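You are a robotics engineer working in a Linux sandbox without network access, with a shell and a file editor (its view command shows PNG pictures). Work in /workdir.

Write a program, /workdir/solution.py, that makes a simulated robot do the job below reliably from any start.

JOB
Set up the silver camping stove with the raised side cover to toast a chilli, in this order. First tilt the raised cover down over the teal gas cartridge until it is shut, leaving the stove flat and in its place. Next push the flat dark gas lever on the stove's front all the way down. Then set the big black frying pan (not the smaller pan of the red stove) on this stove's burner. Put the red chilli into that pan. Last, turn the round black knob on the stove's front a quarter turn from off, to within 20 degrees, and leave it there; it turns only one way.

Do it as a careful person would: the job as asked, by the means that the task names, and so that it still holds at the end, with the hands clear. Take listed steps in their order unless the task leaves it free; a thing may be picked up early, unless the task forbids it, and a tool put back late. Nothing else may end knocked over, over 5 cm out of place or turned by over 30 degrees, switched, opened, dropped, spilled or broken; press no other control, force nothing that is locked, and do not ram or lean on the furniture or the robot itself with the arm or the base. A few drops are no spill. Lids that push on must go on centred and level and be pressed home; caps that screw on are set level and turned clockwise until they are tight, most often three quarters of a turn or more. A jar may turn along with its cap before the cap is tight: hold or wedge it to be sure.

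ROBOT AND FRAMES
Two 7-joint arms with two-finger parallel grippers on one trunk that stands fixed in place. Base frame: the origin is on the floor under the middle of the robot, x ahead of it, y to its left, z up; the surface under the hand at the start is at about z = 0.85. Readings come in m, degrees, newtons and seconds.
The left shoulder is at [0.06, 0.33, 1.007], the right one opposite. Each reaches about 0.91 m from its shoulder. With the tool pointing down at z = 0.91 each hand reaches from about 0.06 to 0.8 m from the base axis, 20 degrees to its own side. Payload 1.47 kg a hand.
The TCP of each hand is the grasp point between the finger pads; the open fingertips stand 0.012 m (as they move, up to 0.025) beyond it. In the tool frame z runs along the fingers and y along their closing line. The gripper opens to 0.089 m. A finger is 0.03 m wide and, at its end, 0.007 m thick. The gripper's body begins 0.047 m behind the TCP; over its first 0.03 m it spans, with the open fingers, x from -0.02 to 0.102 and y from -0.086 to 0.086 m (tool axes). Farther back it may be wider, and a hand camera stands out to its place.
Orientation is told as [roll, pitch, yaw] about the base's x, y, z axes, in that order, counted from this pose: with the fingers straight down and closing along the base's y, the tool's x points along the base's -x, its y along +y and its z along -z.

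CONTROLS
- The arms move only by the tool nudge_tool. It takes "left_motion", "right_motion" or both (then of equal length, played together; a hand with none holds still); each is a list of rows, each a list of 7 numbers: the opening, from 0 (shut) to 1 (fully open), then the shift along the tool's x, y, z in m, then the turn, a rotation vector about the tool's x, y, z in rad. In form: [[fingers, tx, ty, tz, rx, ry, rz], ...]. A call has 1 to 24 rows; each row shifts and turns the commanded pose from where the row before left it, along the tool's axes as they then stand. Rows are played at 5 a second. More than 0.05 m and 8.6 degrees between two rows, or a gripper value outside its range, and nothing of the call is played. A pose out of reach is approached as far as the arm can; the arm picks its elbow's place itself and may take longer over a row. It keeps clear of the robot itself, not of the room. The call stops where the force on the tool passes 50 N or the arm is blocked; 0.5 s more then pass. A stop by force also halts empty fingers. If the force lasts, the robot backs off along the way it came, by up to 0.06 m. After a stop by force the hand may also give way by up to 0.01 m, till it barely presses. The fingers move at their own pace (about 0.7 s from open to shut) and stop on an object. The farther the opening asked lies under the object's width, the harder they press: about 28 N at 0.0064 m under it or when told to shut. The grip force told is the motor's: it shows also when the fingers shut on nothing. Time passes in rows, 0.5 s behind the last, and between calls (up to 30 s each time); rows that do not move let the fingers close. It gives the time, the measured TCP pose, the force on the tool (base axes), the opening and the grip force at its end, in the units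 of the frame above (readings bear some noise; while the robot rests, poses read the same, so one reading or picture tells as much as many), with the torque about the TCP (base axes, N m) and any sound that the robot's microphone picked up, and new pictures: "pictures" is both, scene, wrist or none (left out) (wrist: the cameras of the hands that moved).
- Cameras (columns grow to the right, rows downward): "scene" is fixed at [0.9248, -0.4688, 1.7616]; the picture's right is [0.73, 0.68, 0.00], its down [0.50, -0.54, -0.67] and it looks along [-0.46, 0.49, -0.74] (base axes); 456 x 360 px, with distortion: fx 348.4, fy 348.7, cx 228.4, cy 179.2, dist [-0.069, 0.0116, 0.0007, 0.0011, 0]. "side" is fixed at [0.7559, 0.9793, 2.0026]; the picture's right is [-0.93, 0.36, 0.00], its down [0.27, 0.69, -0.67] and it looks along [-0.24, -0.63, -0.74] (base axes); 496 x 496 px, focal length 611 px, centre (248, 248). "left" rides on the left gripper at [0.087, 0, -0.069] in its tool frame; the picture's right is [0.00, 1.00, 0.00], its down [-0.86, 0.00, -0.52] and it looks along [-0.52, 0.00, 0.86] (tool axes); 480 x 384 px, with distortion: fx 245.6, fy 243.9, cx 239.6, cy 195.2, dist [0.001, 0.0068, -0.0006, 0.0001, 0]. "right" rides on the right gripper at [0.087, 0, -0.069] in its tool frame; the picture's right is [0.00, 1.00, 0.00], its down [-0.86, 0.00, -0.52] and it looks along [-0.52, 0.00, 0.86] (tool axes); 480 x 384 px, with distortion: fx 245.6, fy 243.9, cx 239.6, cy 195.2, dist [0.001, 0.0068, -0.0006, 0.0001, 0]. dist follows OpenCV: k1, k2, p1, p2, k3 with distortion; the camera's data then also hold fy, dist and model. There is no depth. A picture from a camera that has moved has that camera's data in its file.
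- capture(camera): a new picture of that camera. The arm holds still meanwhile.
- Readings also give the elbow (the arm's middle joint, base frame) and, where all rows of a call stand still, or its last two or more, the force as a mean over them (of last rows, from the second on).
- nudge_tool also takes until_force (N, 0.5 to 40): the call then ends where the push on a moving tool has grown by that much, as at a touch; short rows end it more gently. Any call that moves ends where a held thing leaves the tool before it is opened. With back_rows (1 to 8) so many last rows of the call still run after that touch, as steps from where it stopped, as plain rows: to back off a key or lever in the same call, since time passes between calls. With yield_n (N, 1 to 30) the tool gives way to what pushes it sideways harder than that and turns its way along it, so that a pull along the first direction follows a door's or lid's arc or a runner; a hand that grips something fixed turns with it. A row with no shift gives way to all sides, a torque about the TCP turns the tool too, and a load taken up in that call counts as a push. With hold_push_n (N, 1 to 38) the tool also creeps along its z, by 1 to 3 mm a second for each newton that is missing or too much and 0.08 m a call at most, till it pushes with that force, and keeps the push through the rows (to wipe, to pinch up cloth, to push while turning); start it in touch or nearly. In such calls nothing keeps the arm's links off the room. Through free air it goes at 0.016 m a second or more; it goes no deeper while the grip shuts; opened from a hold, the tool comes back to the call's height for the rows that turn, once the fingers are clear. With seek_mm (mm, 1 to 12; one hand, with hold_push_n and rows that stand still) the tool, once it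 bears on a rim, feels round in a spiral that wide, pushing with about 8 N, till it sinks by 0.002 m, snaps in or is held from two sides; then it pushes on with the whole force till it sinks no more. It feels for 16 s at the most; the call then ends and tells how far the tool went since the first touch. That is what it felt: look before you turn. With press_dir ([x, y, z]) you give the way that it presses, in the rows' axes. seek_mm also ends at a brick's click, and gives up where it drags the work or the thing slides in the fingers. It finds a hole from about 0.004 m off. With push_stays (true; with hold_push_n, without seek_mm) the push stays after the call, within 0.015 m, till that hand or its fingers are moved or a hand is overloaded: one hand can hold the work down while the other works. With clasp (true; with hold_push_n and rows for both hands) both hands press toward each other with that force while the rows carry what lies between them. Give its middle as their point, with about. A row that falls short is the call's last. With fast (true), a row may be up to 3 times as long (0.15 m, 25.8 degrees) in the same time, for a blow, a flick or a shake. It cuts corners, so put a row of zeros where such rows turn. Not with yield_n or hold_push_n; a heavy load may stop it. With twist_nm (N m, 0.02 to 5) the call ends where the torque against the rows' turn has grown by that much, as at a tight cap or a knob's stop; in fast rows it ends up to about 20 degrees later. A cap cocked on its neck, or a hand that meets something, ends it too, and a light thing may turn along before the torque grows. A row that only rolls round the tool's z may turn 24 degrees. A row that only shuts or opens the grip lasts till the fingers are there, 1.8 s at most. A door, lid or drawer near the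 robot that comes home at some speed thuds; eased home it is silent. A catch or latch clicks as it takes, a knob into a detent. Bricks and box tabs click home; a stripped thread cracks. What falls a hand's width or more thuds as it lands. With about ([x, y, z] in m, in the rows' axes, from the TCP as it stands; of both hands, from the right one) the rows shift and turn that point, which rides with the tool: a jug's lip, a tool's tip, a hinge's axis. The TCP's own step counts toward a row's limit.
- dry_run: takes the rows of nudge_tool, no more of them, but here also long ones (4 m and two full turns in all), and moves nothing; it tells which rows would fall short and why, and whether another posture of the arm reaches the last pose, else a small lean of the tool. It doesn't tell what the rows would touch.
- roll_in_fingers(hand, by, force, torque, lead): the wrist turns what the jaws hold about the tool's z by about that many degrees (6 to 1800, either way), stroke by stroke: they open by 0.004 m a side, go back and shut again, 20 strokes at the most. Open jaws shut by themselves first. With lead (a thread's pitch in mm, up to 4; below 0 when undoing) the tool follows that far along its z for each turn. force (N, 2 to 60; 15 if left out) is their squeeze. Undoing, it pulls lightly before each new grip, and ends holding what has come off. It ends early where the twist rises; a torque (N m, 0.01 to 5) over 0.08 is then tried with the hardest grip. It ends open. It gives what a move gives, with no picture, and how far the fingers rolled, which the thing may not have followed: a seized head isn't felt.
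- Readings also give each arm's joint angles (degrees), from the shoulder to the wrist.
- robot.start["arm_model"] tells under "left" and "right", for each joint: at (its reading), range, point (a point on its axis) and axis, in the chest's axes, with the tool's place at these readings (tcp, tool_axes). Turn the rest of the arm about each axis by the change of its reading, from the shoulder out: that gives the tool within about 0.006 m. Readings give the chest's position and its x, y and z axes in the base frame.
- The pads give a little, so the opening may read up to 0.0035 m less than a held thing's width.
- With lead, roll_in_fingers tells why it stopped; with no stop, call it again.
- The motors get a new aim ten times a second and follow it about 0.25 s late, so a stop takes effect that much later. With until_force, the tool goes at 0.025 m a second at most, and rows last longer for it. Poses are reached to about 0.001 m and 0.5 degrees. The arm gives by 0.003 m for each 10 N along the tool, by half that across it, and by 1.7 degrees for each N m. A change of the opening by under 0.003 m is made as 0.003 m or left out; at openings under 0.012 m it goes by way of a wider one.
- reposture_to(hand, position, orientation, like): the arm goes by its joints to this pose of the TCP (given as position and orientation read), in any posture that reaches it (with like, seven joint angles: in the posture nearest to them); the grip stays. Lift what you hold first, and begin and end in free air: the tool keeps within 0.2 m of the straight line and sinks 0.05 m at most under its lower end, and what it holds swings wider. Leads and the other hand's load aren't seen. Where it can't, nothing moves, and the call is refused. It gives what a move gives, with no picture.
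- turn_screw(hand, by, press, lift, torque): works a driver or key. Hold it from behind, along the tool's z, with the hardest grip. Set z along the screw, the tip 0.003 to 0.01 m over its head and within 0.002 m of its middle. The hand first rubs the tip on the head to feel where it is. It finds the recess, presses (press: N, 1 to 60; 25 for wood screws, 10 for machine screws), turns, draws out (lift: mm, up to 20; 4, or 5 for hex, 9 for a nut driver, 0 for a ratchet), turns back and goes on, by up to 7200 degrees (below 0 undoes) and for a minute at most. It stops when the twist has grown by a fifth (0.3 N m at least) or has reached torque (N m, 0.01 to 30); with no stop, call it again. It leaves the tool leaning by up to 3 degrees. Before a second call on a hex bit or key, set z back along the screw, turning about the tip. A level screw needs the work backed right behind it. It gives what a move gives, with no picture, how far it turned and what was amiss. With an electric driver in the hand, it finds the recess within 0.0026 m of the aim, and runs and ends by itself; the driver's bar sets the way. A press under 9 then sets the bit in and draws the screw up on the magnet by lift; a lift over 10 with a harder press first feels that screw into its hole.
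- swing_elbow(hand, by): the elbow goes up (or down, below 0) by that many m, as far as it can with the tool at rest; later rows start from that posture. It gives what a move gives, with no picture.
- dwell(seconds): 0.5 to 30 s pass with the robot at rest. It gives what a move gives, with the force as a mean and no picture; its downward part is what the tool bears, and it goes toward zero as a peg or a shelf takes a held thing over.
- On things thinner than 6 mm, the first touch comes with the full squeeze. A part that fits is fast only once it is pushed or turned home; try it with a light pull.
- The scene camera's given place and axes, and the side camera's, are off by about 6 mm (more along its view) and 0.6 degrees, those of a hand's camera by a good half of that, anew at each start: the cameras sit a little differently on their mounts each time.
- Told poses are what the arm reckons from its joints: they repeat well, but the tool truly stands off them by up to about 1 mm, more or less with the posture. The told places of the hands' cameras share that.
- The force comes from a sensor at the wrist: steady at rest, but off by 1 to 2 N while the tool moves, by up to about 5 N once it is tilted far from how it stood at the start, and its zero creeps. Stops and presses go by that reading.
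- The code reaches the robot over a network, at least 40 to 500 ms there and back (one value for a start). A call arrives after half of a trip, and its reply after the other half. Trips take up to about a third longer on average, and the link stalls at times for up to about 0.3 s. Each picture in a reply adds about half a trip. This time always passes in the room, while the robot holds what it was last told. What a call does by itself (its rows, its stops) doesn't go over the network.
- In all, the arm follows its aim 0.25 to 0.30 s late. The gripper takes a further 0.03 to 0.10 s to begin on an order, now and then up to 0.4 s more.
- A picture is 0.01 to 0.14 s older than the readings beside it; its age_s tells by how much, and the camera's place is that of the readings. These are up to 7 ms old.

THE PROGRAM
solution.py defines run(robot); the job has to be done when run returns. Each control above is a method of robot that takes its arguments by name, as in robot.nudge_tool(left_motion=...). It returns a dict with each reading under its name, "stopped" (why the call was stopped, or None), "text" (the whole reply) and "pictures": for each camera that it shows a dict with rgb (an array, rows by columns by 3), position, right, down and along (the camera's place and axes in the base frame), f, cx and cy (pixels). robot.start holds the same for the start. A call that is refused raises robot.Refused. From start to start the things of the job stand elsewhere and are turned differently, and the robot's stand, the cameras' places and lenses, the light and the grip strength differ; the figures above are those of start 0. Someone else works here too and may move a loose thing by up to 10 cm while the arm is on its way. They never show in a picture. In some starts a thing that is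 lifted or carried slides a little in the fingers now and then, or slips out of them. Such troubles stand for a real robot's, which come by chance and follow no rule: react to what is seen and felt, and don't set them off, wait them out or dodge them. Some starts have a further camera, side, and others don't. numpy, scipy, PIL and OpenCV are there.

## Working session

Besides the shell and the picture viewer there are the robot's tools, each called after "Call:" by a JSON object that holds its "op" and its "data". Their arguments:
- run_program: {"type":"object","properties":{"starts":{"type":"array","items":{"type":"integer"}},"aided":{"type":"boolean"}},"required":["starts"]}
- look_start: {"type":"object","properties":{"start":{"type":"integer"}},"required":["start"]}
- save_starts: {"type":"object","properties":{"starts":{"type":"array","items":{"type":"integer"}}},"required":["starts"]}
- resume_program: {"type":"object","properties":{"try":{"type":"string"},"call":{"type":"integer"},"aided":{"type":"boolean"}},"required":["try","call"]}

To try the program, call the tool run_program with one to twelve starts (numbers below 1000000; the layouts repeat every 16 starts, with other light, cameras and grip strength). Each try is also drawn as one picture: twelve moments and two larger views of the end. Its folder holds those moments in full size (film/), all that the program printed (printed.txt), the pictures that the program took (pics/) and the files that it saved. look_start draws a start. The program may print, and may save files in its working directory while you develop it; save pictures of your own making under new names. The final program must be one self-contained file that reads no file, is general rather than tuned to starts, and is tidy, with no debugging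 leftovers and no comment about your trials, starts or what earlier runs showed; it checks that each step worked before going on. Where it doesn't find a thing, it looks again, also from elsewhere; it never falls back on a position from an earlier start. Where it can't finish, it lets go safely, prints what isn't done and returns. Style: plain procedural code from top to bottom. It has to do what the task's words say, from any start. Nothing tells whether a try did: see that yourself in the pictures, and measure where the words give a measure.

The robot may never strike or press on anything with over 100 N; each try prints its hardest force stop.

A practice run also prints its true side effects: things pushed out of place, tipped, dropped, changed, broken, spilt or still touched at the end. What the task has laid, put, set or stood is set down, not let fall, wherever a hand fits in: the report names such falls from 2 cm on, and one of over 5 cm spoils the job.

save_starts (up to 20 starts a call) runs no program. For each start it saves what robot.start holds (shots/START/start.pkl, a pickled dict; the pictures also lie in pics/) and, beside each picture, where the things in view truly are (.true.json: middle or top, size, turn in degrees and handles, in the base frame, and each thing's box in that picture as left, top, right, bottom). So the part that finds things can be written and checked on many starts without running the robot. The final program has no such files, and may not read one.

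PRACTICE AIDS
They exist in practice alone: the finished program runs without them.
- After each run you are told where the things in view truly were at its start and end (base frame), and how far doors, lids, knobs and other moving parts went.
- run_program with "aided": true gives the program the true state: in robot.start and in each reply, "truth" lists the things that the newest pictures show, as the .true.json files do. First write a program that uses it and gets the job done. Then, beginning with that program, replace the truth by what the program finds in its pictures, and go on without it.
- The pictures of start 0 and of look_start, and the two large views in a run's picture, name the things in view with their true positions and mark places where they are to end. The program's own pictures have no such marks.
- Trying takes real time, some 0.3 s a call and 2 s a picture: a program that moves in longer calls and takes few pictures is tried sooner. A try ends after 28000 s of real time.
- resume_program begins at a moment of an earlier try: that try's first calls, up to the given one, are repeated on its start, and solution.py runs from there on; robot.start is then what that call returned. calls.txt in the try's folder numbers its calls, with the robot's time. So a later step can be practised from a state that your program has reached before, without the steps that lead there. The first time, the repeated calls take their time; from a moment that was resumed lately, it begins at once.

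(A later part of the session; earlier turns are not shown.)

```bash
cd /workdir && cat dev/steps.py
```

```text
# ---------------------------------------------------------------- finding

def calibrate(robot, hand, places):
    """Measures where the hand's camera truly sits, from pictures of its own fingers."""
    views, poses = [], []
    for *camera, yaw in places:
        views.append(look_from(robot, hand, np.array(camera), yaw))
        poses.append(tool_pose(hand))
        if len(views) > 1:
            offset, strength = mount_offset(views, poses)
            if strength > 0.65:
                mount_error[hand] = offset
                break
    go_home(robot, hand)


def search_stove(robot):
    for *camera, yaw in STOVE_VIEWS:
        view = look_from(robot, 'right', np.array(camera), yaw)
        stove = spot_stove(view, camera + turned(yaw, 0.25 * X))
        if stove is not None:
            return stove
    return None


def check_stove(robot, stove, stage):
    """Looks down on the stove's front and brings its pose up to date; gives the picture, or None."""
    camera = close = [-0.165, -0.055, 1.145]
    for _ in range(5):
        view = look_from(robot, 'right', on(stove, camera), stove[3], 4)
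        seen = fit_stove(view, stove, stage)
        if seen is None:
            camera = [-0.25, -0.055, 1.25] if camera == close else close
            continue
        settled = camera == close and apart(seen, stove) < 0.015
        stove[:], camera = seen, close
        if settled:
            return view
    return None


def search_pan(robot):
    """The pose of the big pan, flat on the counter or however else it lies; None if it isn't found."""
    for *camera, yaw in PAN_VIEWS:
        views = [look_from(robot, 'left', np.array(camera), yaw, 5)]
        x, y, _ = camera + turned(yaw, 0.2 * X)
        rough, strength = fit_level_rim(views[0], [x, y, COUNTER + PAN_HEIGHT + 0.04], [0.28, 0.28, 0.04])
        if strength < 0.3:
            continue
        yaw = max(-10, heading(rough - SHOULDER['left']) + 15)
        views.append(look_from(robot, 'left', rough + turned(yaw, [-0.125, 0, 0.33]), yaw, 8))
        middle, strength = fit_level_rim(views[1], [*rough[:2], COUNTER + PAN_HEIGHT], [0.12, 0.12, 0])
        rim = (middle, np.eye(3))
        if strength < 0.75:
            rim, strength = fit_tilted_rim(views, rough)
        yaw = handle_yaw(views, rim)
        if strength > 0.55 and yaw is not None:
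            return rim[0], rim[1] @ rot(Z, yaw)
    return None


def search_chilli(robot, stove):
    """The chilli's pose on the counter or in the pan; None if it isn't found."""
    floor = on(stove, PAN_FLOOR) - COUNTER * Z
    for *camera, yaw in CHILLI_VIEWS:
        view = look_from(robot, 'left', np.array(camera), yaw)
        chilli = find_chilli(view, floor, 0.09)
        if chilli is None:
            chilli = find_chilli(view, (camera + turned(yaw, 0.2 * X)) * [1, 1, 0], 0.28)
        if chilli is not None:
            return chilli
    return None


def look_at_burner(robot, stove):
    """A picture from above the burner's front, taken while the left hand is out of the way."""
    go_home(robot, 'left')
    check_stove(robot, stove, PAN_ON)
    view = look_from(robot, 'right', on(stove, [-0.165, BURNER[1], 1.22]), stove[3], 4)
    go_home(robot, 'right')
    return view


def pan_on_burner(robot, stove):
    view = look_at_burner(robot, stove)
    goal = on(stove, BURNER + PAN_HEIGHT * Z)
    middle, strength = fit_level_rim(view, goal, [0.05, 0.05, 0])
    return strength > 0.6 and apart(middle, goal) < 0.015


def chilli_in_pan(robot, stove):
    view = look_at_burner(robot, stove)
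    floor = on(stove, PAN_FLOOR) - COUNTER * Z
    chilli = find_chilli(view, floor, PAN_RADIUS)
    return chilli is not None and apart(on(chilli, -0.02 * X), floor) < 0.08


# ---------------------------------------------------------------- cover and lever

def shut_cover(robot, stove):
    """Pushes the cover over with the shut fingertips, along its arc, and feels that it lies flat."""
    for _ in range(3):
        if check_stove(robot, stove, UNTOUCHED) is None:
            return False
        axes = hand_axes(stove[3])
        arc = [tips_at(on(stove, HINGE + rot(X, angle) @ [0, 0.068, 0.029] - 0.007 * Y), axes)
               for angle in (100, 85, 70, 55, 40, 25, 12)]
        move(robot, 'right', [raised(arc[0], 0.07)], 0)
        move(robot, 'right', arc + [raised(arc[-1], -0.02)], 0, 0.02, until_force=6)
        flat = abs(tool_pose('right')[0][2] - TIP - COVER_TOP) < 0.005
        draw_back(robot, 'right', 0.08, 0)
        view = check_stove(robot, stove, UNTOUCHED)
        if flat and view is not None and not teal_patches(view, on(stove, -0.12 * Y), 0.1):
            return True
    return False


def push_lever(robot, stove):
    """Presses the lever until it meets its stop, and checks that this is at the end of its travel."""
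    for _ in range(3):
        if check_stove(robot, stove, COVER_SHUT) is None:
            return False
        bottom = tips_at(on(stove, LEVER - LEVER_TRAVEL * Z), hand_axes(stove[3]))
        move(robot, 'right', [raised(bottom, 0.13), raised(bottom, 0.085)], 0)
        move(robot, 'right', [raised(bottom, -0.01)], 0, 0.004, until_force=10)
        down = readings['stopped'] and abs(tool_pose('right')[0][2] - bottom[0][2]) < 0.003
        draw_back(robot, 'right', 0.12, 0)
        if down:
            go_home(robot, 'right')
            return True
    return False


# ---------------------------------------------------------------- pan and chilli

def fingers_apart():
    return readings['left_finger_gap'] > 0.0015


def let_go(robot, opening):
    set_fingers(robot, 'left', opening, opening, opening)
    draw_back(robot, 'left', 0.08, opening)


def carry(robot, way, opening, force, release):
    """Carries the gripped thing along a way whose two ends lie just under where it rests.

    It is set down by touch and let go: at the far end, or where it came from if it slips or the
    way can't be followed. Tells whether it reached the far end in the fingers.
    """
    arrived = True
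    for index in range(1, len(way) - 1):
        arrived = move(robot, 'left', [way[index]], opening, 0.012 if index == 1 else 0.025)
        if not arrived:
            set_fingers(robot, 'left', opening, opening, opening, opening)
            way = way[:index][::-1]
            for pose in way[:-1] if fingers_apart() else []:
                move(robot, 'left', [pose], opening, 0.025)
            break
    if fingers_apart():
        move(robot, 'left', [way[-1]], opening, 0.003, until_force=force)
    arrived = arrived and fingers_apart() and readings['left_grip_force'] > 1.5
    let_go(robot, release)
    return arrived


def rim_grasp(pan):
    """The tool pose that pinches the pan's sloping wall just left of the handle, where it hangs level.

    On the low side of a tilted pan the hand stands steeper and higher, to stay off the counter.
    """
    middle, pan_axes = pan
    choices = [pan_axes @ rot(Z, 60) @ rot(X, -lean) @ DOWN for lean in range(30, 10, -2)]
    tcp, _ = tips_at(middle + pan_axes @ turned(150, [0.1035, 0, -0.026]), choices[0])
    axes = next((each for each in choices if abs(each[2, 1]) < 0.62), choices[-1])
    lowest = tcp[2] + TIP * axes[2, 2] - 0.015 * abs(axes[2, 0]) - 0.021 * abs(axes[2, 1])
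    return raised((tcp, axes), max(0, COUNTER + 0.003 - lowest))


def move_pan(robot, pan, stove):
    """One try at carrying the pan to the burner; tells whether it was set down there."""
    grasp = rim_grasp(pan)
    if not move(robot, 'left', [raised(drawn_back(grasp, 0.09), 0.08), drawn_back(grasp, 0.09)], 0.3):
        return False
    for distance in (0.045, 0):
        goal = drawn_back(grasp, distance)
        move(robot, 'left', [goal], 0.3, 0.01, until_force=8)
        if np.linalg.norm(tool_pose('left')[0] - goal[0]) > 0.008 or not shows_pan_at(look(robot, 'left'), pan):
            draw_back(robot, 'left', 0.09 - distance, 0.3)
            return False
    set_fingers(robot, 'left', 0, 0, 0)
    if not fingers_apart():
        let_go(robot, 0.3)
        return False

    # Once it hangs, the pan's middle swings a few millimetres round the fingers.
    middle = on(stove, BURNER + PAN_HEIGHT * Z - turned(60, 0.006 * X))
    place = rim_grasp((middle, rot(Z, stove[3])))
    way = [raised(grasp, -0.008), raised(grasp, CARRY_HEIGHT - pan[0][2]),
           raised(place, CARRY_HEIGHT - middle[2]), raised(place, -0.008)]
    return carry(robot, way, 0, 9, 0.25)


def set_pan(robot, stove):
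    """Sets the pan on the burner; finds it again if it is moved, slips or ends off the middle."""
    for _ in range(5):
        pan = search_pan(robot)
        if pan is None:
            break
        if move_pan(robot, pan, stove) and pan_on_burner(robot, stove):
            return True
        go_home(robot, 'left')
    return pan_on_burner(robot, stove)


def clear_of_stove(pose, stove):
    """Whether the half-open gripper at this pose stays off the stove and the wall and handle of the pan on it."""
    corners = np.array([[0.016, 0.028, TIP], [-0.016, 0.028, TIP], [0.02, 0.075, -0.047], [-0.02, 0.075, -0.047],
                        [0.02, 0.055, -0.02], [-0.02, 0.055, -0.02], [0.102, 0.05, -0.047], [0.102, 0, -0.047],
                        [-0.045, 0.04, -0.08], [-0.045, 0, -0.08]])
    points = pose[0] + np.vstack([corners, corners * [1, -1, 1]]) @ pose[1].T
    x, y, z = turned(-stove[3], points - stove[:3]).T
    radius = np.hypot(x, y - BURNER[1])
    body = (abs(x) < 0.142) & (abs(y) < 0.172) & (z < 0.917)
    wall = (radius < PAN_RADIUS + 0.008) & (z < BURNER[2] + np.interp(radius, [0.08, 0.11], [-0.01, 0.052]))
    handle = (x > -0.31) & (x < -0.11) & (abs(y - BURNER[1]) < 0.04) & (z < 1.01)
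    return not (body | wall | handle).any()


def round_chilli(chilli, axes, along=0):
    """The tool pose whose fingers pass either side of the chilli and end on what it lies on."""
    return tips_at(on(chilli, [along, 0, COUNTER + 0.008]) - 0.008 * axes[:, 2] / axes[2, 2], axes)


def chilli_grasp(robot, chilli, stove, least_lean):
    """The most upright grasp across the chilli that is in reach and clear of the stove, or None.

    Gives the poses that lead to it, the tool's axes there, and the hand's yaw from the arm's own heading.
    """
    shoulder = SHOULDER['left']
    outward = heading(chilli[:3] - shoulder)
    above = shoulder + turned(outward, [min(0.55, apart(chilli, shoulder)), 0, 1.08])
    tcp, axes = tool_pose('left')
    wound = (heading(-axes[:, 0]) - heading(tcp - shoulder) + 45) % 360 - 45

    # The wrist turns from -10 to 350 degrees; the camera should rather not face the things at the back.
    twist = (chilli[3] - outward + 10) % 180 - 10
    twists = (twist, twist + 180) if twist < 125 else (twist + 180, twist)
    for lean, toward, twist in itertools.product(range(least_lean, 37, 3), (outward, stove[3] - 90), twists):
        grasp = round_chilli(chilli, hand_axes(outward + twist, lean, toward))
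        hover = drawn_back(grasp, 0.075)
        line = [*np.linspace(above, hover[0], 6), *np.linspace(hover[0], grasp[0], 4)]
        if not all(clear_of_stove((point, grasp[1]), stove) for point in line):
            continue
        way = [(above, hand_axes(outward + angle)) for angle in np.linspace(wound, twist, 4)[1:]] + [hover]
        farther = [(point + turned(outward, 0.012 * X), axes) for point, axes in (hover, grasp)]
        if in_reach(robot, 'left', way[:-1] + farther):
            return way, grasp[1], twist
    return None


def straddle(robot, chilli, axes):
    """Lowers the fingers round the chilli until they feel what it lies on; gives their opening, or None.

    Where one lands on something beside the chilli, they try again narrower and elsewhere along it.
    """
    for along, opening in ((0, 0.4), (0, 0.27), (-0.012, 0.23), (-0.024, 0.21), (0.011, 0.27)):
        grasp = round_chilli(chilli, axes, along)
        move(robot, 'left', [drawn_back(grasp, 0.035)], opening, 0.01)
        move(robot, 'left', [drawn_back(grasp, -0.005)], opening, 0.002, until_force=4)
        lowest_corner = 0.016 * abs(axes[2, 0]) + (opening * FULL_GAP / 2 + 0.007) * abs(axes[2, 1])
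        if tool_pose('left')[0][2] - lowest_corner < grasp[0][2] + 0.004:
            move(robot, 'left', [raised(tool_pose('left'), 0.002)], opening)
            return opening
    draw_back(robot, 'left', 0.08, opening)
    return None


def grip_gently(robot, widest):
    """Narrows the fingers step by step until they keep pressing with a few newtons; gives that opening, or None.

    Each step goes by way of a wider opening, as the gripper makes no small changes.
    """
    gap = min(0.021, (widest - 0.05) * FULL_GAP)
    while gap > 0.007:
        opening = gap / FULL_GAP
        set_fingers(robot, 'left', opening + 0.05, opening, opening)
        if readings['left_grip_force'] > 4.5:
            set_fingers(robot, 'left', opening, opening, opening)
            if readings['left_grip_force'] > 4:
                return opening
        gap -= 0.0014 if readings['left_grip_force'] < 1.5 else 0.0007
    return None


def way_into_pan(robot, chilli, grasp, twist, stove):
    """The poses that take the held chilli over the pan's rim and down to the middle of its floor."""
    shoulder = SHOULDER['left']
    floor = on(stove, PAN_FLOOR)
    outward = heading(floor - shoulder)
    swing = rot(Z, 20)
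    held_lean = np.degrees(np.arccos(min(1.0, -grasp[1][2, 2])))
    for lean in np.arange(min(held_lean, 9), 20, 3):
        axes = hand_axes(outward + twist, lean, outward)
        to_stem = axes @ grasp[1].T @ turned(chilli[3], X)
        place = tips_at(floor + 0.02 * to_stem * [1, 1, 0], axes)
        over = raised(place, 0.06 + max(0, 0.085 * to_stem[2]))
        beside = (shoulder + swing @ (over[0] - shoulder), swing @ axes)
        if in_reach(robot, 'left', [beside, (over[0] + turned(outward, 0.01 * X), axes)]):
            break
    over_rim = [] if chilli[2] > 0 else [beside, over]
    return over_rim + [raised(place, 0.02), raised(place, -0.004)]


def seen_again(robot, chilli):
    """The chilli's pose from close by; None if it no longer lies there."""
    seen = find_chilli(look(robot, 'left'), chilli, 0.03, known=True)
    if seen is None or apart(seen, chilli) > 0.02 or np.cos(np.radians(seen[3] - chilli[3])) < 0.93:
        return None
    return seen


def move_chilli(robot, chilli, stove, least_lean):
    """One try at carrying the chilli into the pan; tells whether it was laid down there."""
    choice = chilli_grasp(robot, chilli, stove, least_lean)
    if choice is None:
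        return False
    way, axes, twist = choice
    chilli = seen_again(robot, chilli) if move(robot, 'left', way, 0.4) else None
    if chilli is None:
        return False
    lowered = move(robot, 'left', [drawn_back(round_chilli(chilli, axes), 0.035)], 0.4, 0.01, until_force=5)
    seen = seen_again(robot, chilli) if lowered else None
    if seen is None:
        draw_back(robot, 'left', 0.04, 0.4)
        return False
    across = turned(chilli[3], Y)
    chilli[:3] += across * (across @ (seen[:3] - chilli[:3]))

    widest = straddle(robot, chilli, axes)
    if widest is None:
        return False
    grasp = tool_pose('left')
    opening = grip_gently(robot, widest)
    if opening is None:
        let_go(robot, widest)
        return False
    way = [raised(grasp, -0.004), drawn_back(grasp, 0.04)] + way_into_pan(robot, chilli, grasp, twist, stove)
    return carry(robot, way, opening, 3.5, widest)


def put_chilli(robot, stove):
    """Lays the chilli in the pan; finds it again if it is moved or slips out of the fingers.

    In later tries the hand leans more, which keeps its body away from whatever stands behind the chilli.
    """
    for least_lean in (0, 0, 0, 12, 12, 21, 21):
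        chilli = search_chilli(robot, stove)
        if chilli is None:
            break
        if move_chilli(robot, chilli, stove, least_lean) and chilli_in_pan(robot, stove):
            return True
        go_home(robot, 'left')
    return chilli_in_pan(robot, stove)


# ---------------------------------------------------------------- knob

def turn_knob(robot, stove):
    """Tips the knob's blade over with the shut fingertips, then presses it level: a quarter turn."""
    for pushes_left in (3, 2, 1, 0):
        if check_stove(robot, stove, PAN_ON) is None:
            return False
        angle = knob_angle(look_from(robot, 'right', on(stove, KNOB + [-0.11, 0, 0.14]), stove[3]), stove)
        if angle is not None and angle >= 80:
            return angle <= 110
        if not pushes_left:
            return angle is not None and angle >= 72
        above, beside, tipped, level = (
            tips_at(on(stove, KNOB + [-0.002, y, z]), hand_axes(stove[3]))
            for y, z in ((-0.021, 0.05), (-0.021, 0.009), (0.003, 0.009), (0.003, 0.0)))
        move(robot, 'right', [above], 0, 0.01)
        if move(robot, 'right', [beside, tipped], 0, 0.004, until_force=8):
            move(robot, 'right', [level], 0, 0.001, until_force=7)
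        draw_back(robot, 'right', 0.13, 0)
    return False


# ---------------------------------------------------------------- the job

def run(robot):
    readings.update(robot.start)
    go_home(robot, 'left')
    go_home(robot, 'right')
    calibrate(robot, 'left', PAN_VIEWS)
    calibrate(robot, 'right', STOVE_VIEWS)
    stove = search_stove(robot)

    steps = [(shut_cover, 'shut the cover'),
             (push_lever, 'push the gas lever down'),
             (set_pan, 'set the pan on the burner'),
             (put_chilli, 'put the chilli into the pan'),
             (turn_knob, 'turn the knob a quarter turn')]
    not_done = []
    for step, words in steps:
        if stove is None or not_done or not step(robot, stove):
            not_done.append(words)

    go_home(robot, 'left')
    go_home(robot, 'right')
    print('Not done: %s.' % '; '.join(not_done) if not_done else 'All five steps are done.')
```

```bash
cd /workdir && ls runs/025_start91; ls runs/025_start91/film | head -20
```

```text
calls.txt
film
film.png
log.txt
pics
printed.txt
shot01.pkl
shot02.pkl
shot03.pkl
shot04.pkl
shot05.pkl
shot06.pkl
shot07.pkl
shot08.pkl
shot09.pkl
shot10.pkl
shot11.pkl
shot12.pkl
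shot13.pkl
shot14.pkl
shot15.pkl
shot16.pkl
shot17.pkl
shot18.pkl
shot19.pkl
shot20.pkl
shot21.pkl
shot22.pkl
shot23.pkl
shot24.pkl
shot25.pkl
shot26.pkl
shot27.pkl
shot28.pkl
shot29.pkl
shot30.pkl
solution.py
00_0s.png
01_22s.png
02_46s.png
03_65s.png
04_83s.png
05_105s.png
06_135s.png
07_166s.png
08_194s.png
09_229s.png
10_269s.png
11_304s.png
```

```bash
cd /workdir && cat dev/tail.py; cat tools/sh.py; cat tools/scan.py; ls tools dev
```

```text
# ---- development only
import pickle, sys
np.set_printoptions(precision=4, suppress=True)
TRUTH = {}; SHOTS = []; LOG = open('log.txt', 'w')
def caller(n=3):
    f = sys._getframe(2); names = []
    while f and len(names) < n and f.f_code.co_name != 'run':
        names.append(f.f_code.co_name); f = f.f_back
    return '/'.join(names[::-1])
def look(robot, hand):
    r = robot.capture(camera=hand); t = r.get('truth') or []
    TRUTH.update({x['name']: x for x in (t.get('things', t) if isinstance(t, dict) else t)})
    raw = dict(r['pictures'][hand]); view = dict(raw)
    view['position'] = view['position'] + tool_pose(hand)[1] @ mount_error[hand]
    SHOTS.append(1); tag = caller(2).replace('/look_from', '')
    print('  shot', len(SHOTS), tag, file=LOG, flush=True)
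    pickle.dump(dict(tag=tag, cam=hand, pic=raw, truth=dict(TRUTH), pose=tool_pose(hand), gap=readings[hand + '_finger_gap'], mount=mount_error[hand]), open('shot%02d.pkl' % len(SHOTS), 'wb'))
    return view
_play = play
def play(robot, hand, rows, **options):
    ok = _play(robot, hand, rows, **options); r = readings
    print(caller(3), r['t'], r[hand + '_position'], r[hand + '_orientation'], 'F', r[hand + '_force'], 'gap', r[hand + '_finger_gap'], r[hand + '_grip_force'], 'q7', r[hand + '_joint angles'][6], 'STOP ' + str(r['stopped'])[:70] if r['stopped'] else '', [l for l in r['text'].split('\n') if 'heard' in l] or '', file=LOG, flush=True)
    return ok
def logged(f):
    def g(*a, **k):
        r = f(*a, **k); print('  =', f.__name__, ' '.join(str(r).split()), file=LOG, flush=True); return r
    return g
for _n in ('mount_offset', 'spot_stove', 'fit_stove', 'fit_level_rim', 'fit_tilted_rim', 'shows_pan_at', 'handle_yaw', 'find_chilli', 'knob_angle', 'grip_gently', 'straddle'):
    globals()[_n] = logged(globals()[_n])
_fit = fit
def fit(view, outline, guess, spans, step):
    r = _fit(view, outline, guess, spans, step)
    if sys._getframe(1).f_code.co_name in ('fit_stove', 'spot_stove'): print('  strength', round(float(r[1]), 2), file=LOG, flush=True)
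    return r
import pickle, sys, glob, numpy as np, cv2
fs=sorted(glob.glob(sys.argv[1]+'/shot*.pkl')); cols=int(sys.argv[2]); k=float(sys.argv[3])
ids=list(map(int,sys.argv[4:])) or range(1,len(fs)+1); ims=[]
for i in ids:
    s=pickle.load(open(sys.argv[1]+'/shot%02d.pkl'%i,'rb'))
    im=cv2.resize(s['pic']['rgb'][:,:,::-1],None,fx=k,fy=k,interpolation=cv2.INTER_AREA if k<1 else cv2.INTER_CUBIC); cv2.putText(im,f"{i} {s['tag'][-34:]}",(5,18),0,0.55,(0,255,255),2); ims.append(im)
while len(ims)%cols: ims.append(ims[0]*0)
cv2.imwrite('/workdir/view/a.png',np.vstack([np.hstack(ims[j:j+cols]) for j in range(0,len(ims),cols)]))
import sys, glob, re
for run in sorted(sum((glob.glob(a) for a in sys.argv[1:]), [])):
    L=open(run+'/log.txt').read().split('\n'); out=[]
    n=lambda k: sum(k in l for l in L)
    grips=[]
    for i,l in enumerate(L):
        m=re.match(r'(\S+) ([\d.]+) (\[.*?\]) (\[.*?\]) F (\[.*?\]) gap ([\d.]+) ([\d.]+)',l)
        if m:
            who,t,p,o,F,gap,gf=m.groups(); F=eval(F); gap=float(gap); gf=float(gf)
            expected = who in ('shut_cover/move','push_lever/move','move_pan/carry/move','move_chilli/carry/move','g/straddle/move','turn_knob/move') and 'changed by' in l
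            if 'STOP' in l and not expected: out.append('%s %s %s gap %s %s %s'%(who,t,p,gap,gf,l[l.index('STOP'):][:80]))
            if 'heard' in l and who!='shut_cover/move': out.append('%s %s %s'%(who,t,l[l.index('heard'):]))
            if max(map(abs,F))>8: out.append('%s %s F %s'%(who,t,F))
            if ('chilli' in who or 'grip_gently' in who) and gf>8: out.append('%s %s grip %s gap %s'%(who,t,gf,gap))
            if who=='move_pan/carry/move' and 'STOP' in l and abs(eval(p)[2]-0.9685)>0.003: out.append('pan down at %s'%p)
            if who=='move_chilli/carry/move' and 'STOP' in l and abs(eval(p)[2]-0.9615)>0.003: out.append('chilli down at %s %s'%(p,o))
            if 'straddle' in who and 'STOP' in l and eval(p)[2]>0.881: out.append('approach stop at %s'%p)
            if who=='move_chilli/carry/move': grips.append(gf)
        if l.startswith('  = ') and l.endswith('None'): out.append(l.strip())
    mo=re.findall(r'mount_offset.*float32\(([\d.]{4})',"\n".join(L))
    print(run.split('/')[-1],'mount',mo,'chilli searches',n('search_chilli\n')+sum(l.endswith('search_chilli') for l in L),'pan',sum(l.endswith('search_pan') for l in L),'knob',[l.split()[-1] for l in L if 'knob_angle' in l],'grip',(min(grips),max(grips)) if grips else None)
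    for o in out: print('    ',o)
dev:
c1.py
c2.py
c3.py
chtest.py
drop.py
e1.py
e2.py
e3.py
e4.py
e5.py
e6.py
e7.py
e8.py
fr.py
h1.py
h2.py
h3.py
h4.py
handles.pkl
head.py
head1.py
lib0.py
movetest.py
pantest.py
placetest.py
see.py
see1.py
see2.py
solution_v1.py
steps.py
steps0.py
steps1.py
steps2.py
tail.py
v16.py
v20.py
v71.py
vis.py

tools:
dump.py
geo.py
ld.py
mont.py
mount.py
scan.py
sh.py
shots.py
```

View /workdir/runs/025_start91/film.png

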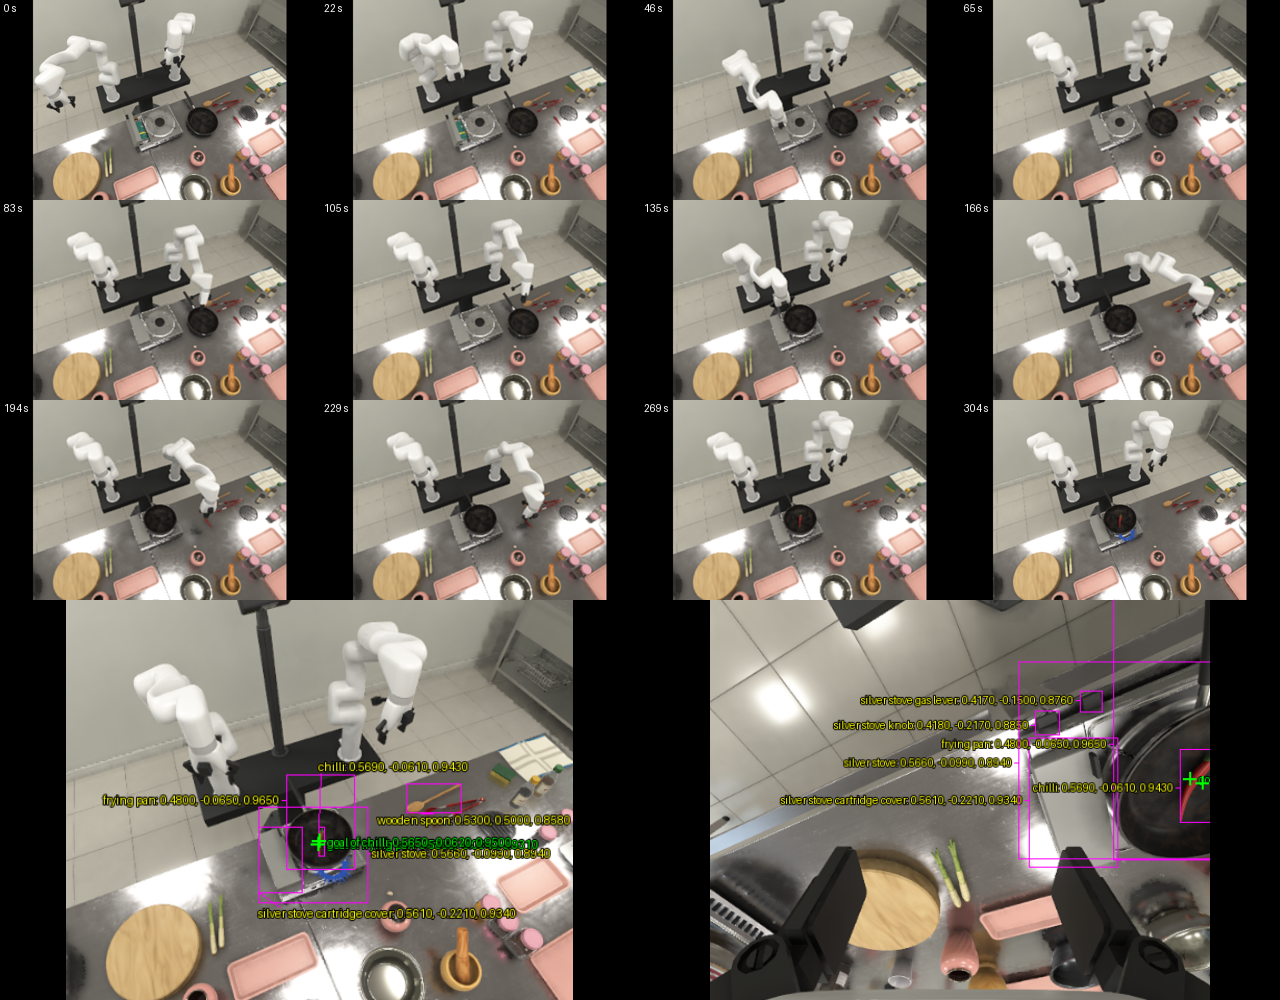

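```bash
cd /workdir && grep -n -E 'move_pan|move_chilli|grip_gently|straddle|find_chilli' runs/025_start91/log.txt | cut -c1-230 | head -120; cat runs/025_start91/printed.txt
```

```text
47:set_pan/move_pan/move 75.1 [0.5322, 0.3287, 0.9638] [-29.9, 0.0, 60.0] F [0.1, -0.1, 0.9] gap 0.0267 0.1 q7 -144.1  
48:set_pan/move_pan/move 77.6 [0.5512, 0.3181, 0.9255] [-29.9, -0.1, 60.0] F [-0.1, -0.3, 0.9] gap 0.0267 0.0 q7 -150.6  
49:  shot 11 set_pan/move_pan
51:set_pan/move_pan/move 80.5 [0.5709, 0.3073, 0.8879] [-29.9, -0.1, 60.0] F [-0.1, -0.3, 0.7] gap 0.0267 0.1 q7 -159.6  
52:  shot 12 set_pan/move_pan
54:set_pan/move_pan/set_fingers 82.6 [0.5709, 0.3068, 0.8878] [-30.3, -0.2, 59.9] F [0.6, -2.1, 1.4] gap 0.004 26.2 q7 -160.9  
55:move_pan/carry/move 84.3 [0.5714, 0.307, 0.9496] [-30.0, 0.2, 60.1] F [-0.1, -0.1, 0.3] gap 0.0 22.3 q7 -145.1 STOP stopped in row 6 (left hand): the held thing left the tool; the comman 
56:move_pan/carry/set_fingers 85.9 [0.5713, 0.3072, 0.9492] [-29.9, 0.3, 60.1] F [0.0, 0.1, 0.5] gap 0.0 23.2 q7 -145.2  
68:set_pan/move_pan/move 105.2 [0.5414, 0.3209, 0.9639] [-30.1, 0.3, 63.2] F [-0.2, -0.1, 0.7] gap 0.0267 0.0 q7 -139.8  
69:set_pan/move_pan/move 107.7 [0.5607, 0.3131, 0.9264] [-30.0, -0.2, 63.1] F [-0.1, -0.3, 0.6] gap 0.0267 0.1 q7 -145.7  
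70:  shot 15 set_pan/move_pan
72:set_pan/move_pan/move 110.5 [0.5803, 0.302, 0.8867] [-29.9, -0.1, 62.6] F [0.0, -0.1, 0.8] gap 0.0267 0.0 q7 -155.1  
73:  shot 16 set_pan/move_pan
75:set_pan/move_pan/set_fingers 112.7 [0.5806, 0.3013, 0.8873] [-30.1, -0.3, 62.4] F [0.1, -2.2, 2.2] gap 0.004 25.5 q7 -155.6  
76:move_pan/carry/move 115.6 [0.5809, 0.3028, 1.011] [-29.7, 0.3, 63.4] F [0.2, -0.2, -4.9] gap 0.004 26.5 q7 -131.5  
77:move_pan/carry/move 119.3 [0.4652, -0.0097, 1.0122] [-30.0, 0.3, 58.6] F [0.2, -0.1, -5.0] gap 0.004 26.5 q7 -78.5  
78:move_pan/carry/move 123.8 [0.4651, -0.009, 0.9684] [-31.1, -0.2, 59.1] F [0.4, -0.2, -1.6] gap 0.004 26.2 q7 -72.4 STOP stopped in row 18 (left hand): the force on the tool changed by as muc 
93:  = find_chilli None
94:  = find_chilli [ 0.7633 0.5159 0. 183.0331]
95:put_chilli/move_chilli/move 162.6 [0.7494, 0.5135, 0.9483] [2.2, -8.9, 2.9] F [-0.4, 0.3, 0.1] gap 0.0355 0.1 q7 152.3  
96:  shot 20 move_chilli/seen_again
97:  = find_chilli [ 0.7618 0.5162 0. 177.4949]
98:put_chilli/move_chilli/move 165.6 [0.754, 0.5146, 0.9084] [1.7, -8.6, 3.0] F [-0.3, 0.4, 0.0] gap 0.0355 0.1 q7 151.5  
99:  shot 21 move_chilli/seen_again
100:  = find_chilli [ 0.7638 0.5163 0. 177.1061]
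101:g/straddle/move 167.8 [0.7538, 0.5143, 0.9077] [2.1, -8.9, 2.9] F [-0.4, 0.0, 0.4] gap 0.0355 0.0 q7 151.3  
102:g/straddle/move 172.2 [0.7583, 0.516, 0.878] [2.1, -8.9, 2.9] F [-0.3, 0.6, 0.7] gap 0.0355 0.1 q7 150.4 STOP stopped in row 18 (left hand): the force on the tool changed by as muc 
103:g/straddle/move 173.1 [0.7583, 0.5162, 0.8801] [2.1, -8.9, 2.9] F [-0.2, 0.4, 0.2] gap 0.0355 0.0 q7 150.4  
104:  = straddle 0.4
105:g/grip_gently/set_fingers 174.7 [0.7582, 0.5163, 0.8799] [1.6, -9.1, 3.0] F [-0.1, 0.3, 0.2] gap 0.0208 0.1 q7 150.2  
106:g/grip_gently/set_fingers 176.2 [0.7582, 0.5163, 0.8798] [1.6, -9.1, 3.0] F [-0.1, 0.4, 0.5] gap 0.02 0.0 q7 150.2  
107:g/grip_gently/set_fingers 177.8 [0.7582, 0.5163, 0.8799] [1.6, -9.1, 3.0] F [-0.1, 0.2, 0.5] gap 0.018 0.1 q7 150.2  
108:g/grip_gently/set_fingers 179.7 [0.7582, 0.5162, 0.8798] [1.6, -9.1, 3.0] F [-0.2, 0.3, 0.2] gap 0.0173 0.0 q7 150.2 STOP stopped in row 3 (left hand): the held thing left the tool; the comman 
109:g/grip_gently/set_fingers 181.3 [0.7582, 0.5162, 0.8799] [1.6, -9.1, 3.0] F [-0.2, 0.3, 0.4] gap 0.0152 0.0 q7 150.2  
110:g/grip_gently/set_fingers 182.9 [0.7582, 0.5162, 0.8798] [1.6, -9.1, 3.0] F [-0.1, 0.3, 0.4] gap 0.014 0.0 q7 150.2  
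111:g/grip_gently/set_fingers 184.2 [0.7582, 0.5162, 0.8799] [1.6, -9.1, 3.0] F [-0.1, 0.3, 0.4] gap 0.0132 2.2 q7 150.2  
112:g/grip_gently/set_fingers 186.6 [0.7583, 0.5162, 0.8798] [1.6, -9.1, 3.0] F [-0.2, 0.4, 0.3] gap 0.0127 1.2 q7 150.2 STOP stopped in row 3 (left hand): the held thing left the tool; the comman 
113:g/grip_gently/set_fingers 188.2 [0.7582, 0.5162, 0.8798] [1.6, -9.1, 3.0] F [-0.1, 0.4, 0.3] gap 0.0125 4.6 q7 150.2  
114:g/grip_gently/set_fingers 189.5 [0.7583, 0.5162, 0.8798] [1.6, -9.1, 3.0] F [-0.2, 0.3, 0.2] gap 0.0125 4.4 q7 150.2  
115:  = grip_gently 0.1182432432432433
116:move_chilli/carry/move 191.3 [0.7515, 0.5141, 0.9197] [1.8, -8.7, 2.9] F [-0.1, 0.2, 0.2] gap 0.0125 4.6 q7 151.2  
117:move_chilli/carry/move 194.3 [0.6803, 0.2506, 0.9894] [2.4, -8.9, -20.5] F [-0.4, 0.2, 0.4] gap 0.0092 0.0 q7 148.7 STOP stopped in row 12 (left hand): the held thing left the tool; the comma 
118:move_chilli/carry/set_fingers 195.9 [0.6802, 0.2502, 0.9898] [2.3, -8.9, -20.5] F [-0.1, 0.5, 0.3] gap 0.0092 0.1 q7 148.7  
119:move_chilli/carry/move 199.3 [0.7518, 0.5148, 0.919] [2.1, -9.0, 3.0] F [-0.7, 0.5, 0.2] gap 0.0092 0.2 q7 151.8  
120:move_chilli/carry/move 203.1 [0.7591, 0.5173, 0.878] [2.1, -9.0, 3.0] F [-1.0, 0.0, 2.5] gap 0.0092 0.1 q7 151.3  
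127:  = find_chilli None
128:  = find_chilli [ 0.6793 0.2922 0. 180.673 ]
129:put_chilli/move_chilli/move 225.7 [0.68, 0.2939, 0.9507] [0.0, -0.2, 1.0] F [-0.2, 0.6, 0.5] gap 0.0352 0.1 q7 -175.0  
130:  shot 23 move_chilli/seen_again
131:  = find_chilli [ 0.6753 0.2927 0. 177.4019]
132:put_chilli/move_chilli/move 228.8 [0.6751, 0.2924, 0.909] [0.0, -0.1, 0.5] F [-0.2, 0.4, 0.5] gap 0.0352 0.0 q7 -175.1  
133:  shot 24 move_chilli/seen_again
134:  = find_chilli [ 0.6773 0.2924 0. 179.6396]
135:g/straddle/move 231.0 [0.6752, 0.2925, 0.9094] [0.0, -0.1, 0.5] F [-0.4, 0.5, 0.4] gap 0.0352 0.1 q7 -175.1  
136:g/straddle/move 235.7 [0.6756, 0.2925, 0.8753] [0.0, 0.0, 1.0] F [-0.4, 0.3, 0.9] gap 0.0352 0.0 q7 -174.4 STOP stopped in row 20 (left hand): the force on the tool changed by as muc 
137:g/straddle/move 236.7 [0.6756, 0.2925, 0.8771] [0.0, -0.1, 1.0] F [-0.4, 0.5, 0.1] gap 0.0352 0.1 q7 -174.4  
138:  = straddle 0.4
139:g/grip_gently/set_fingers 238.2 [0.6755, 0.2925, 0.8771] [0.0, -0.1, 1.0] F [-0.3, 0.5, 0.0] gap 0.0213 0.2 q7 -174.4  
140:g/grip_gently/set_fingers 239.8 [0.6755, 0.2925, 0.8771] [0.0, -0.1, 1.0] F [-0.2, 0.6, 0.1] gap 0.0192 0.0 q7 -174.4  
141:g/grip_gently/set_fingers 241.3 [0.6755, 0.2925, 0.8771] [0.0, -0.1, 1.0] F [-0.6, 0.5, 0.0] gap 0.018 0.0 q7 -174.4  
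142:g/grip_gently/set_fingers 242.9 [0.6755, 0.2925, 0.8771] [0.0, -0.1, 1.0] F [-0.4, 0.6, 0.2] gap 0.0173 0.0 q7 -174.4  
143:g/grip_gently/set_fingers 244.4 [0.6755, 0.2926, 0.8771] [0.0, -0.1, 1.0] F [-0.5, 0.5, 0.1] gap 0.016 0.6 q7 -174.4  
144:g/grip_gently/set_fingers 246.0 [0.6755, 0.2925, 0.8771] [0.0, -0.1, 1.0] F [-0.5, 0.6, 0.3] gap 0.0155 3.7 q7 -174.4  
145:g/grip_gently/set_fingers 247.6 [0.6755, 0.2926, 0.8771] [0.0, -0.1, 1.0] F [-0.5, 0.4, 0.2] gap 0.0155 5.0 q7 -174.4  
146:g/grip_gently/set_fingers 248.9 [0.6755, 0.2925, 0.8771] [0.0, -0.1, 1.0] F [-0.3, 0.4, 0.2] gap 0.0155 5.2 q7 -174.4  
147:  = grip_gently 0.14977477477477483
148:move_chilli/carry/move 250.7 [0.6748, 0.2921, 0.9169] [0.0, -0.1, 1.0] F [-0.1, 0.5, 0.0] gap 0.0155 4.9 q7 -174.4  
149:move_chilli/carry/move 253.2 [0.6534, 0.1386, 1.0196] [0.2, 0.3, -13.8] F [-0.3, 0.2, 0.5] gap 0.0155 5.0 q7 -173.1  
150:move_chilli/carry/move 255.8 [0.5517, -0.0522, 1.021] [0.0, -0.3, -33.7] F [-0.1, 0.5, 0.5] gap 0.0155 4.7 q7 -170.7  
151:move_chilli/carry/move 256.9 [0.5506, -0.053, 0.9791] [-0.1, -0.3, -33.8] F [-0.3, 0.1, 0.6] gap 0.0155 4.8 q7 -171.1  
152:move_chilli/carry/move 259.3 [0.551, -0.053, 0.9618] [-0.1, -0.2, -33.8] F [-0.3, 0.3, 0.3] gap 0.0155 5.1 q7 -171.0 STOP stopped in row 8 (left hand): the force on the tool changed by as much 
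164:  = find_chilli [ 0.5501 -0.0545 0.085 148.0156]
All five steps are done.
```

```bash
cd /workdir && grep -H -B2 'carry/move.*held thing left' runs/01[4-6]_*/log.txt runs/020_*/log.txt runs/02[345]_*/log.txt | cut -c1-220; sed -n 1,80p dev/drop.py
```

```text
runs/016_start30/log.txt-  = fit_rim (array([0.6192, 0.1982, 0.    , 0.    ]), np.float32(0.30921575))
runs/016_start30/log.txt-set_pan/move_pan/set_fingers 71.3 [0.5203, 0.2591, 0.8879] [-29.9, -0.5, 60.0] F [0.3, -1.6, 3.2] gap 0.0028 25.6 q7 -147.2  
runs/016_start30/log.txt:move_pan/carry/move 73.1 [0.5196, 0.2603, 0.9613] [-30.1, -0.1, 60.1] F [0.4, 0.2, 0.2] gap 0.0 22.4 q7 -130.1 STOP stopped in row 7 (left hand): the held thing left the tool; the comman 
--
runs/023_start67/log.txt-  = shows_pan_at True
runs/023_start67/log.txt-set_pan/move_pan/set_fingers 69.5 [0.4199, 0.2568, 0.888] [-29.9, -0.4, 59.9] F [-0.4, -0.7, 0.0] gap 0.0036 26.0 q7 -128.7  
runs/023_start67/log.txt:move_pan/carry/move 71.4 [0.4186, 0.2571, 0.9643] [-30.3, -0.1, 60.3] F [-0.3, 0.2, -0.9] gap 0.0 22.2 q7 -122.4 STOP stopped in row 7 (left hand): the held thing left the tool; the comman 
--
runs/025_start91/log.txt-  = shows_pan_at True
runs/025_start91/log.txt-set_pan/move_pan/set_fingers 82.6 [0.5709, 0.3068, 0.8878] [-30.3, -0.2, 59.9] F [0.6, -2.1, 1.4] gap 0.004 26.2 q7 -160.9  
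runs/025_start91/log.txt:move_pan/carry/move 84.3 [0.5714, 0.307, 0.9496] [-30.0, 0.2, 60.1] F [-0.1, -0.1, 0.3] gap 0.0 22.3 q7 -145.1 STOP stopped in row 6 (left hand): the held thing left the tool; the comman 
--
runs/025_start91/log.txt-  = grip_gently 0.1182432432432433
runs/025_start91/log.txt-move_chilli/carry/move 191.3 [0.7515, 0.5141, 0.9197] [1.8, -8.7, 2.9] F [-0.1, 0.2, 0.2] gap 0.0125 4.6 q7 151.2  
runs/025_start91/log.txt:move_chilli/carry/move 194.3 [0.6803, 0.2506, 0.9894] [2.4, -8.9, -20.5] F [-0.4, 0.2, 0.4] gap 0.0092 0.0 q7 148.7 STOP stopped in row 12 (left hand): the held thing left the tool; the comma 
# ---- development only: injected drop
_carry = carry; DROPPED = []
def carry(robot, way, opening, force, release):
    is_pan = opening == 0
    if DROPPED or is_pan != (DROP == 'pan'):
        return _carry(robot, way, opening, force, release)
    DROPPED.append(1)
    f = FRACTION
    leg = 1 + int(f); f = f % 1
    for i in range(1, leg + 1): move(robot, 'left', [way[i]], opening, 0.012 if i == 1 else 0.025)
    rows = rows_through('left', [way[leg + 1]], opening, 0.025, 8)
    k = int(f * len(rows))
    for r in rows[k:k + 3]: r[0] = opening + 0.14
    play(robot, 'left', rows[:k + 3])
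    print('DROP at', FRACTION, tool_pose('left')[0])
    set_fingers(robot, 'left', opening, opening, opening)
    if not is_pan:
        for pose in way[1:leg + 1][::-1]: move(robot, 'left', [pose], opening, 0.025)
        move(robot, 'left', [way[0]], opening, 0.003, until_force=force)
    let_go(robot, release)
    return False
```

```bash
cd /workdir && for r in runs/01[4-6]_start23 runs/023_start59; do echo $r; grep -E 'chilli.*carry|search_chilli|find_chilli|grip_gently ' $r/log.txt | cut -c1-200; done; ls runs | wc -l
```

```text
runs/015_start23
search_chilli/look_from/move 95.5 [0.578, 0.416, 1.1308] [0.0, -0.2, 25.0] F [0.1, 0.2, -0.3] gap 0.0889 0.0 q7 -167.3  
  shot 15 search_chilli
  = find_chilli [  0.7356   0.4391   0.     261.4432]
  = find_chilli [  0.7371   0.4411   0.     272.6601]
  = find_chilli [  0.7386   0.4446   0.     266.9273]
  = grip_gently 0.14189189189189194
  = find_chilli None
search_chilli/look_from/move 137.2 [0.5777, 0.4155, 1.1325] [-0.2, -0.3, 25.0] F [-0.2, 0.3, -0.4] gap 0.0889 0.0 q7 -167.3  
  shot 20 search_chilli
  = find_chilli None
search_chilli/look_from/move 141.1 [0.5878, 0.2292, 1.131] [0.0, 0.2, 5.1] F [-0.2, 0.0, 0.0] gap 0.0889 0.1 q7 -165.7  
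  shot 21 search_chilli
  = find_chilli None
search_chilli/look_from/move 145.2 [0.4143, 0.3217, 1.1813] [-0.3, -0.1, 14.9] F [-0.2, -0.1, -0.3] gap 0.0889 0.1 q7 -159.0  
  shot 22 search_chilli
  = find_chilli [  0.4186   0.3209   0.     158.6214]
  = find_chilli [  0.4198   0.3205   0.     158.799 ]
  = find_chilli [  0.4195   0.3199   0.     159.0091]
  = grip_gently 0.1182432432432433
move_chilli/carry/move 184.8 [0.4932, -0.0406, 0.9801] [0.2, -0.1, -61.1] F [-0.1, 0.2, -0.1] gap 0.0128 4.8 q7 174.4  
move_chilli/carry/move 187.2 [0.4934, -0.0406, 0.9619] [0.2, -0.1, -61.1] F [-0.4, -0.2, 0.6] gap 0.0128 4.9 q7 174.8 STOP stopped in row 9 (left hand): the force on the tool changed by as much 
move_chilli/carry/set_fingers 188.6 [0.4934, -0.0406, 0.9619] [0.2, -0.1, -61.1] F [-0.3, -0.2, 0.3] gap 0.0352 0.1 q7 174.8  
  = find_chilli [  0.4913  -0.0402   0.085  118.7045]
runs/016_start23
search_chilli/look_from/move 95.8 [0.5781, 0.4158, 1.1317] [0.0, 0.1, 25.0] F [-0.5, 0.2, -0.2] gap 0.0889 0.1 q7 -167.2  
  shot 15 search_chilli
  = find_chilli [  0.7373   0.4395   0.     267.9522]
  = find_chilli [  0.738    0.4415   0.     272.4074]
  = find_chilli [  0.7383   0.4435   0.     267.3797]
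  = grip_gently 0.1261261261261262
move_chilli/carry/move 125.9 [0.7381, 0.4412, 0.9169] [0.0, 0.0, 88.0] F [-0.2, -0.3, -0.8] gap 0.0132 6.1 q7 -107.6  
move_chilli/carry/move 129.7 [0.5994, 0.0986, 1.0193] [0.0, -0.2, 57.7] F [0.1, 0.0, -0.1] gap 0.0132 6.1 q7 -101.8  
move_chilli/carry/move 132.2 [0.4863, -0.0723, 1.0189] [-0.2, 0.0, 37.3] F [-0.3, 0.1, -0.3] gap 0.0132 6.5 q7 -100.4  
move_chilli/carry/move 133.4 [0.4876, -0.0721, 0.9796] [-0.3, 0.1, 37.3] F [-0.3, 0.0, -0.1] gap 0.0132 6.5 q7 -100.5  
move_chilli/carry/move 135.7 [0.4875, -0.0722, 0.962] [-0.2, 0.1, 37.3] F [-0.4, 0.1, 0.7] gap 0.0132 6.6 q7 -100.5 STOP stopped in row 9 (left hand): the force on the tool changed by as much 
move_chilli/carry/set_fingers 137.2 [0.4876, -0.072, 0.962] [0.0, 0.0, 37.4] F [0.2, -0.1, -0.4] gap 0.0356 0.1 q7 -100.3  
  = find_chilli [  0.4867  -0.0726   0.085  217.7026]
runs/023_start59
search_chilli/look_from/move 131.1 [0.5775, 0.4168, 1.1315] [0.1, 0.3, 24.9] F [0.4, 0.0, -0.3] gap 0.0887 0.0 q7 -167.5  
  shot 15 search_chilli
  = find_chilli None
  = find_chilli [ 0.7603 0.5156 0. 180.3645]
  = find_chilli [ 0.7593 0.5157 0. 177.922 ]
  = find_chilli [ 0.7613 0.5159 0. 177.5829]
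  = grip_gently 0.15765765765765774
move_chilli/carry/move 183.3 [0.7524, 0.5138, 0.9182] [1.5, -5.6, 0.2] F [-0.4, 0.1, -1.0] gap 0.0165 5.3 q7 151.6  
move_chilli/carry/move 187.6 [0.6524, 0.1448, 1.02] [1.6, -5.5, -32.6] F [0.4, 0.0, -0.1] gap 0.0165 5.0 q7 149.5  
move_chilli/carry/move 190.5 [0.5532, -0.0462, 1.0194] [1.3, -5.7, -52.3] F [0.3, 0.0, -0.2] gap 0.0165 4.8 q7 152.2  
move_chilli/carry/move 191.9 [0.5532, -0.0467, 0.9801] [1.2, -5.8, -52.3] F [0.0, -0.2, 0.1] gap 0.0165 5.3 q7 150.4  
move_chilli/carry/move 194.5 [0.5529, -0.0466, 0.9633] [1.6, -5.5, -52.8] F [0.2, 0.1, 0.1] gap 0.0165 4.8 q7 149.7 STOP stopped in row 8 (left hand): the force on the tool changed by as much 
  = find_chilli [ 0.5552 -0.0466 0.085 129.1915]
91
```

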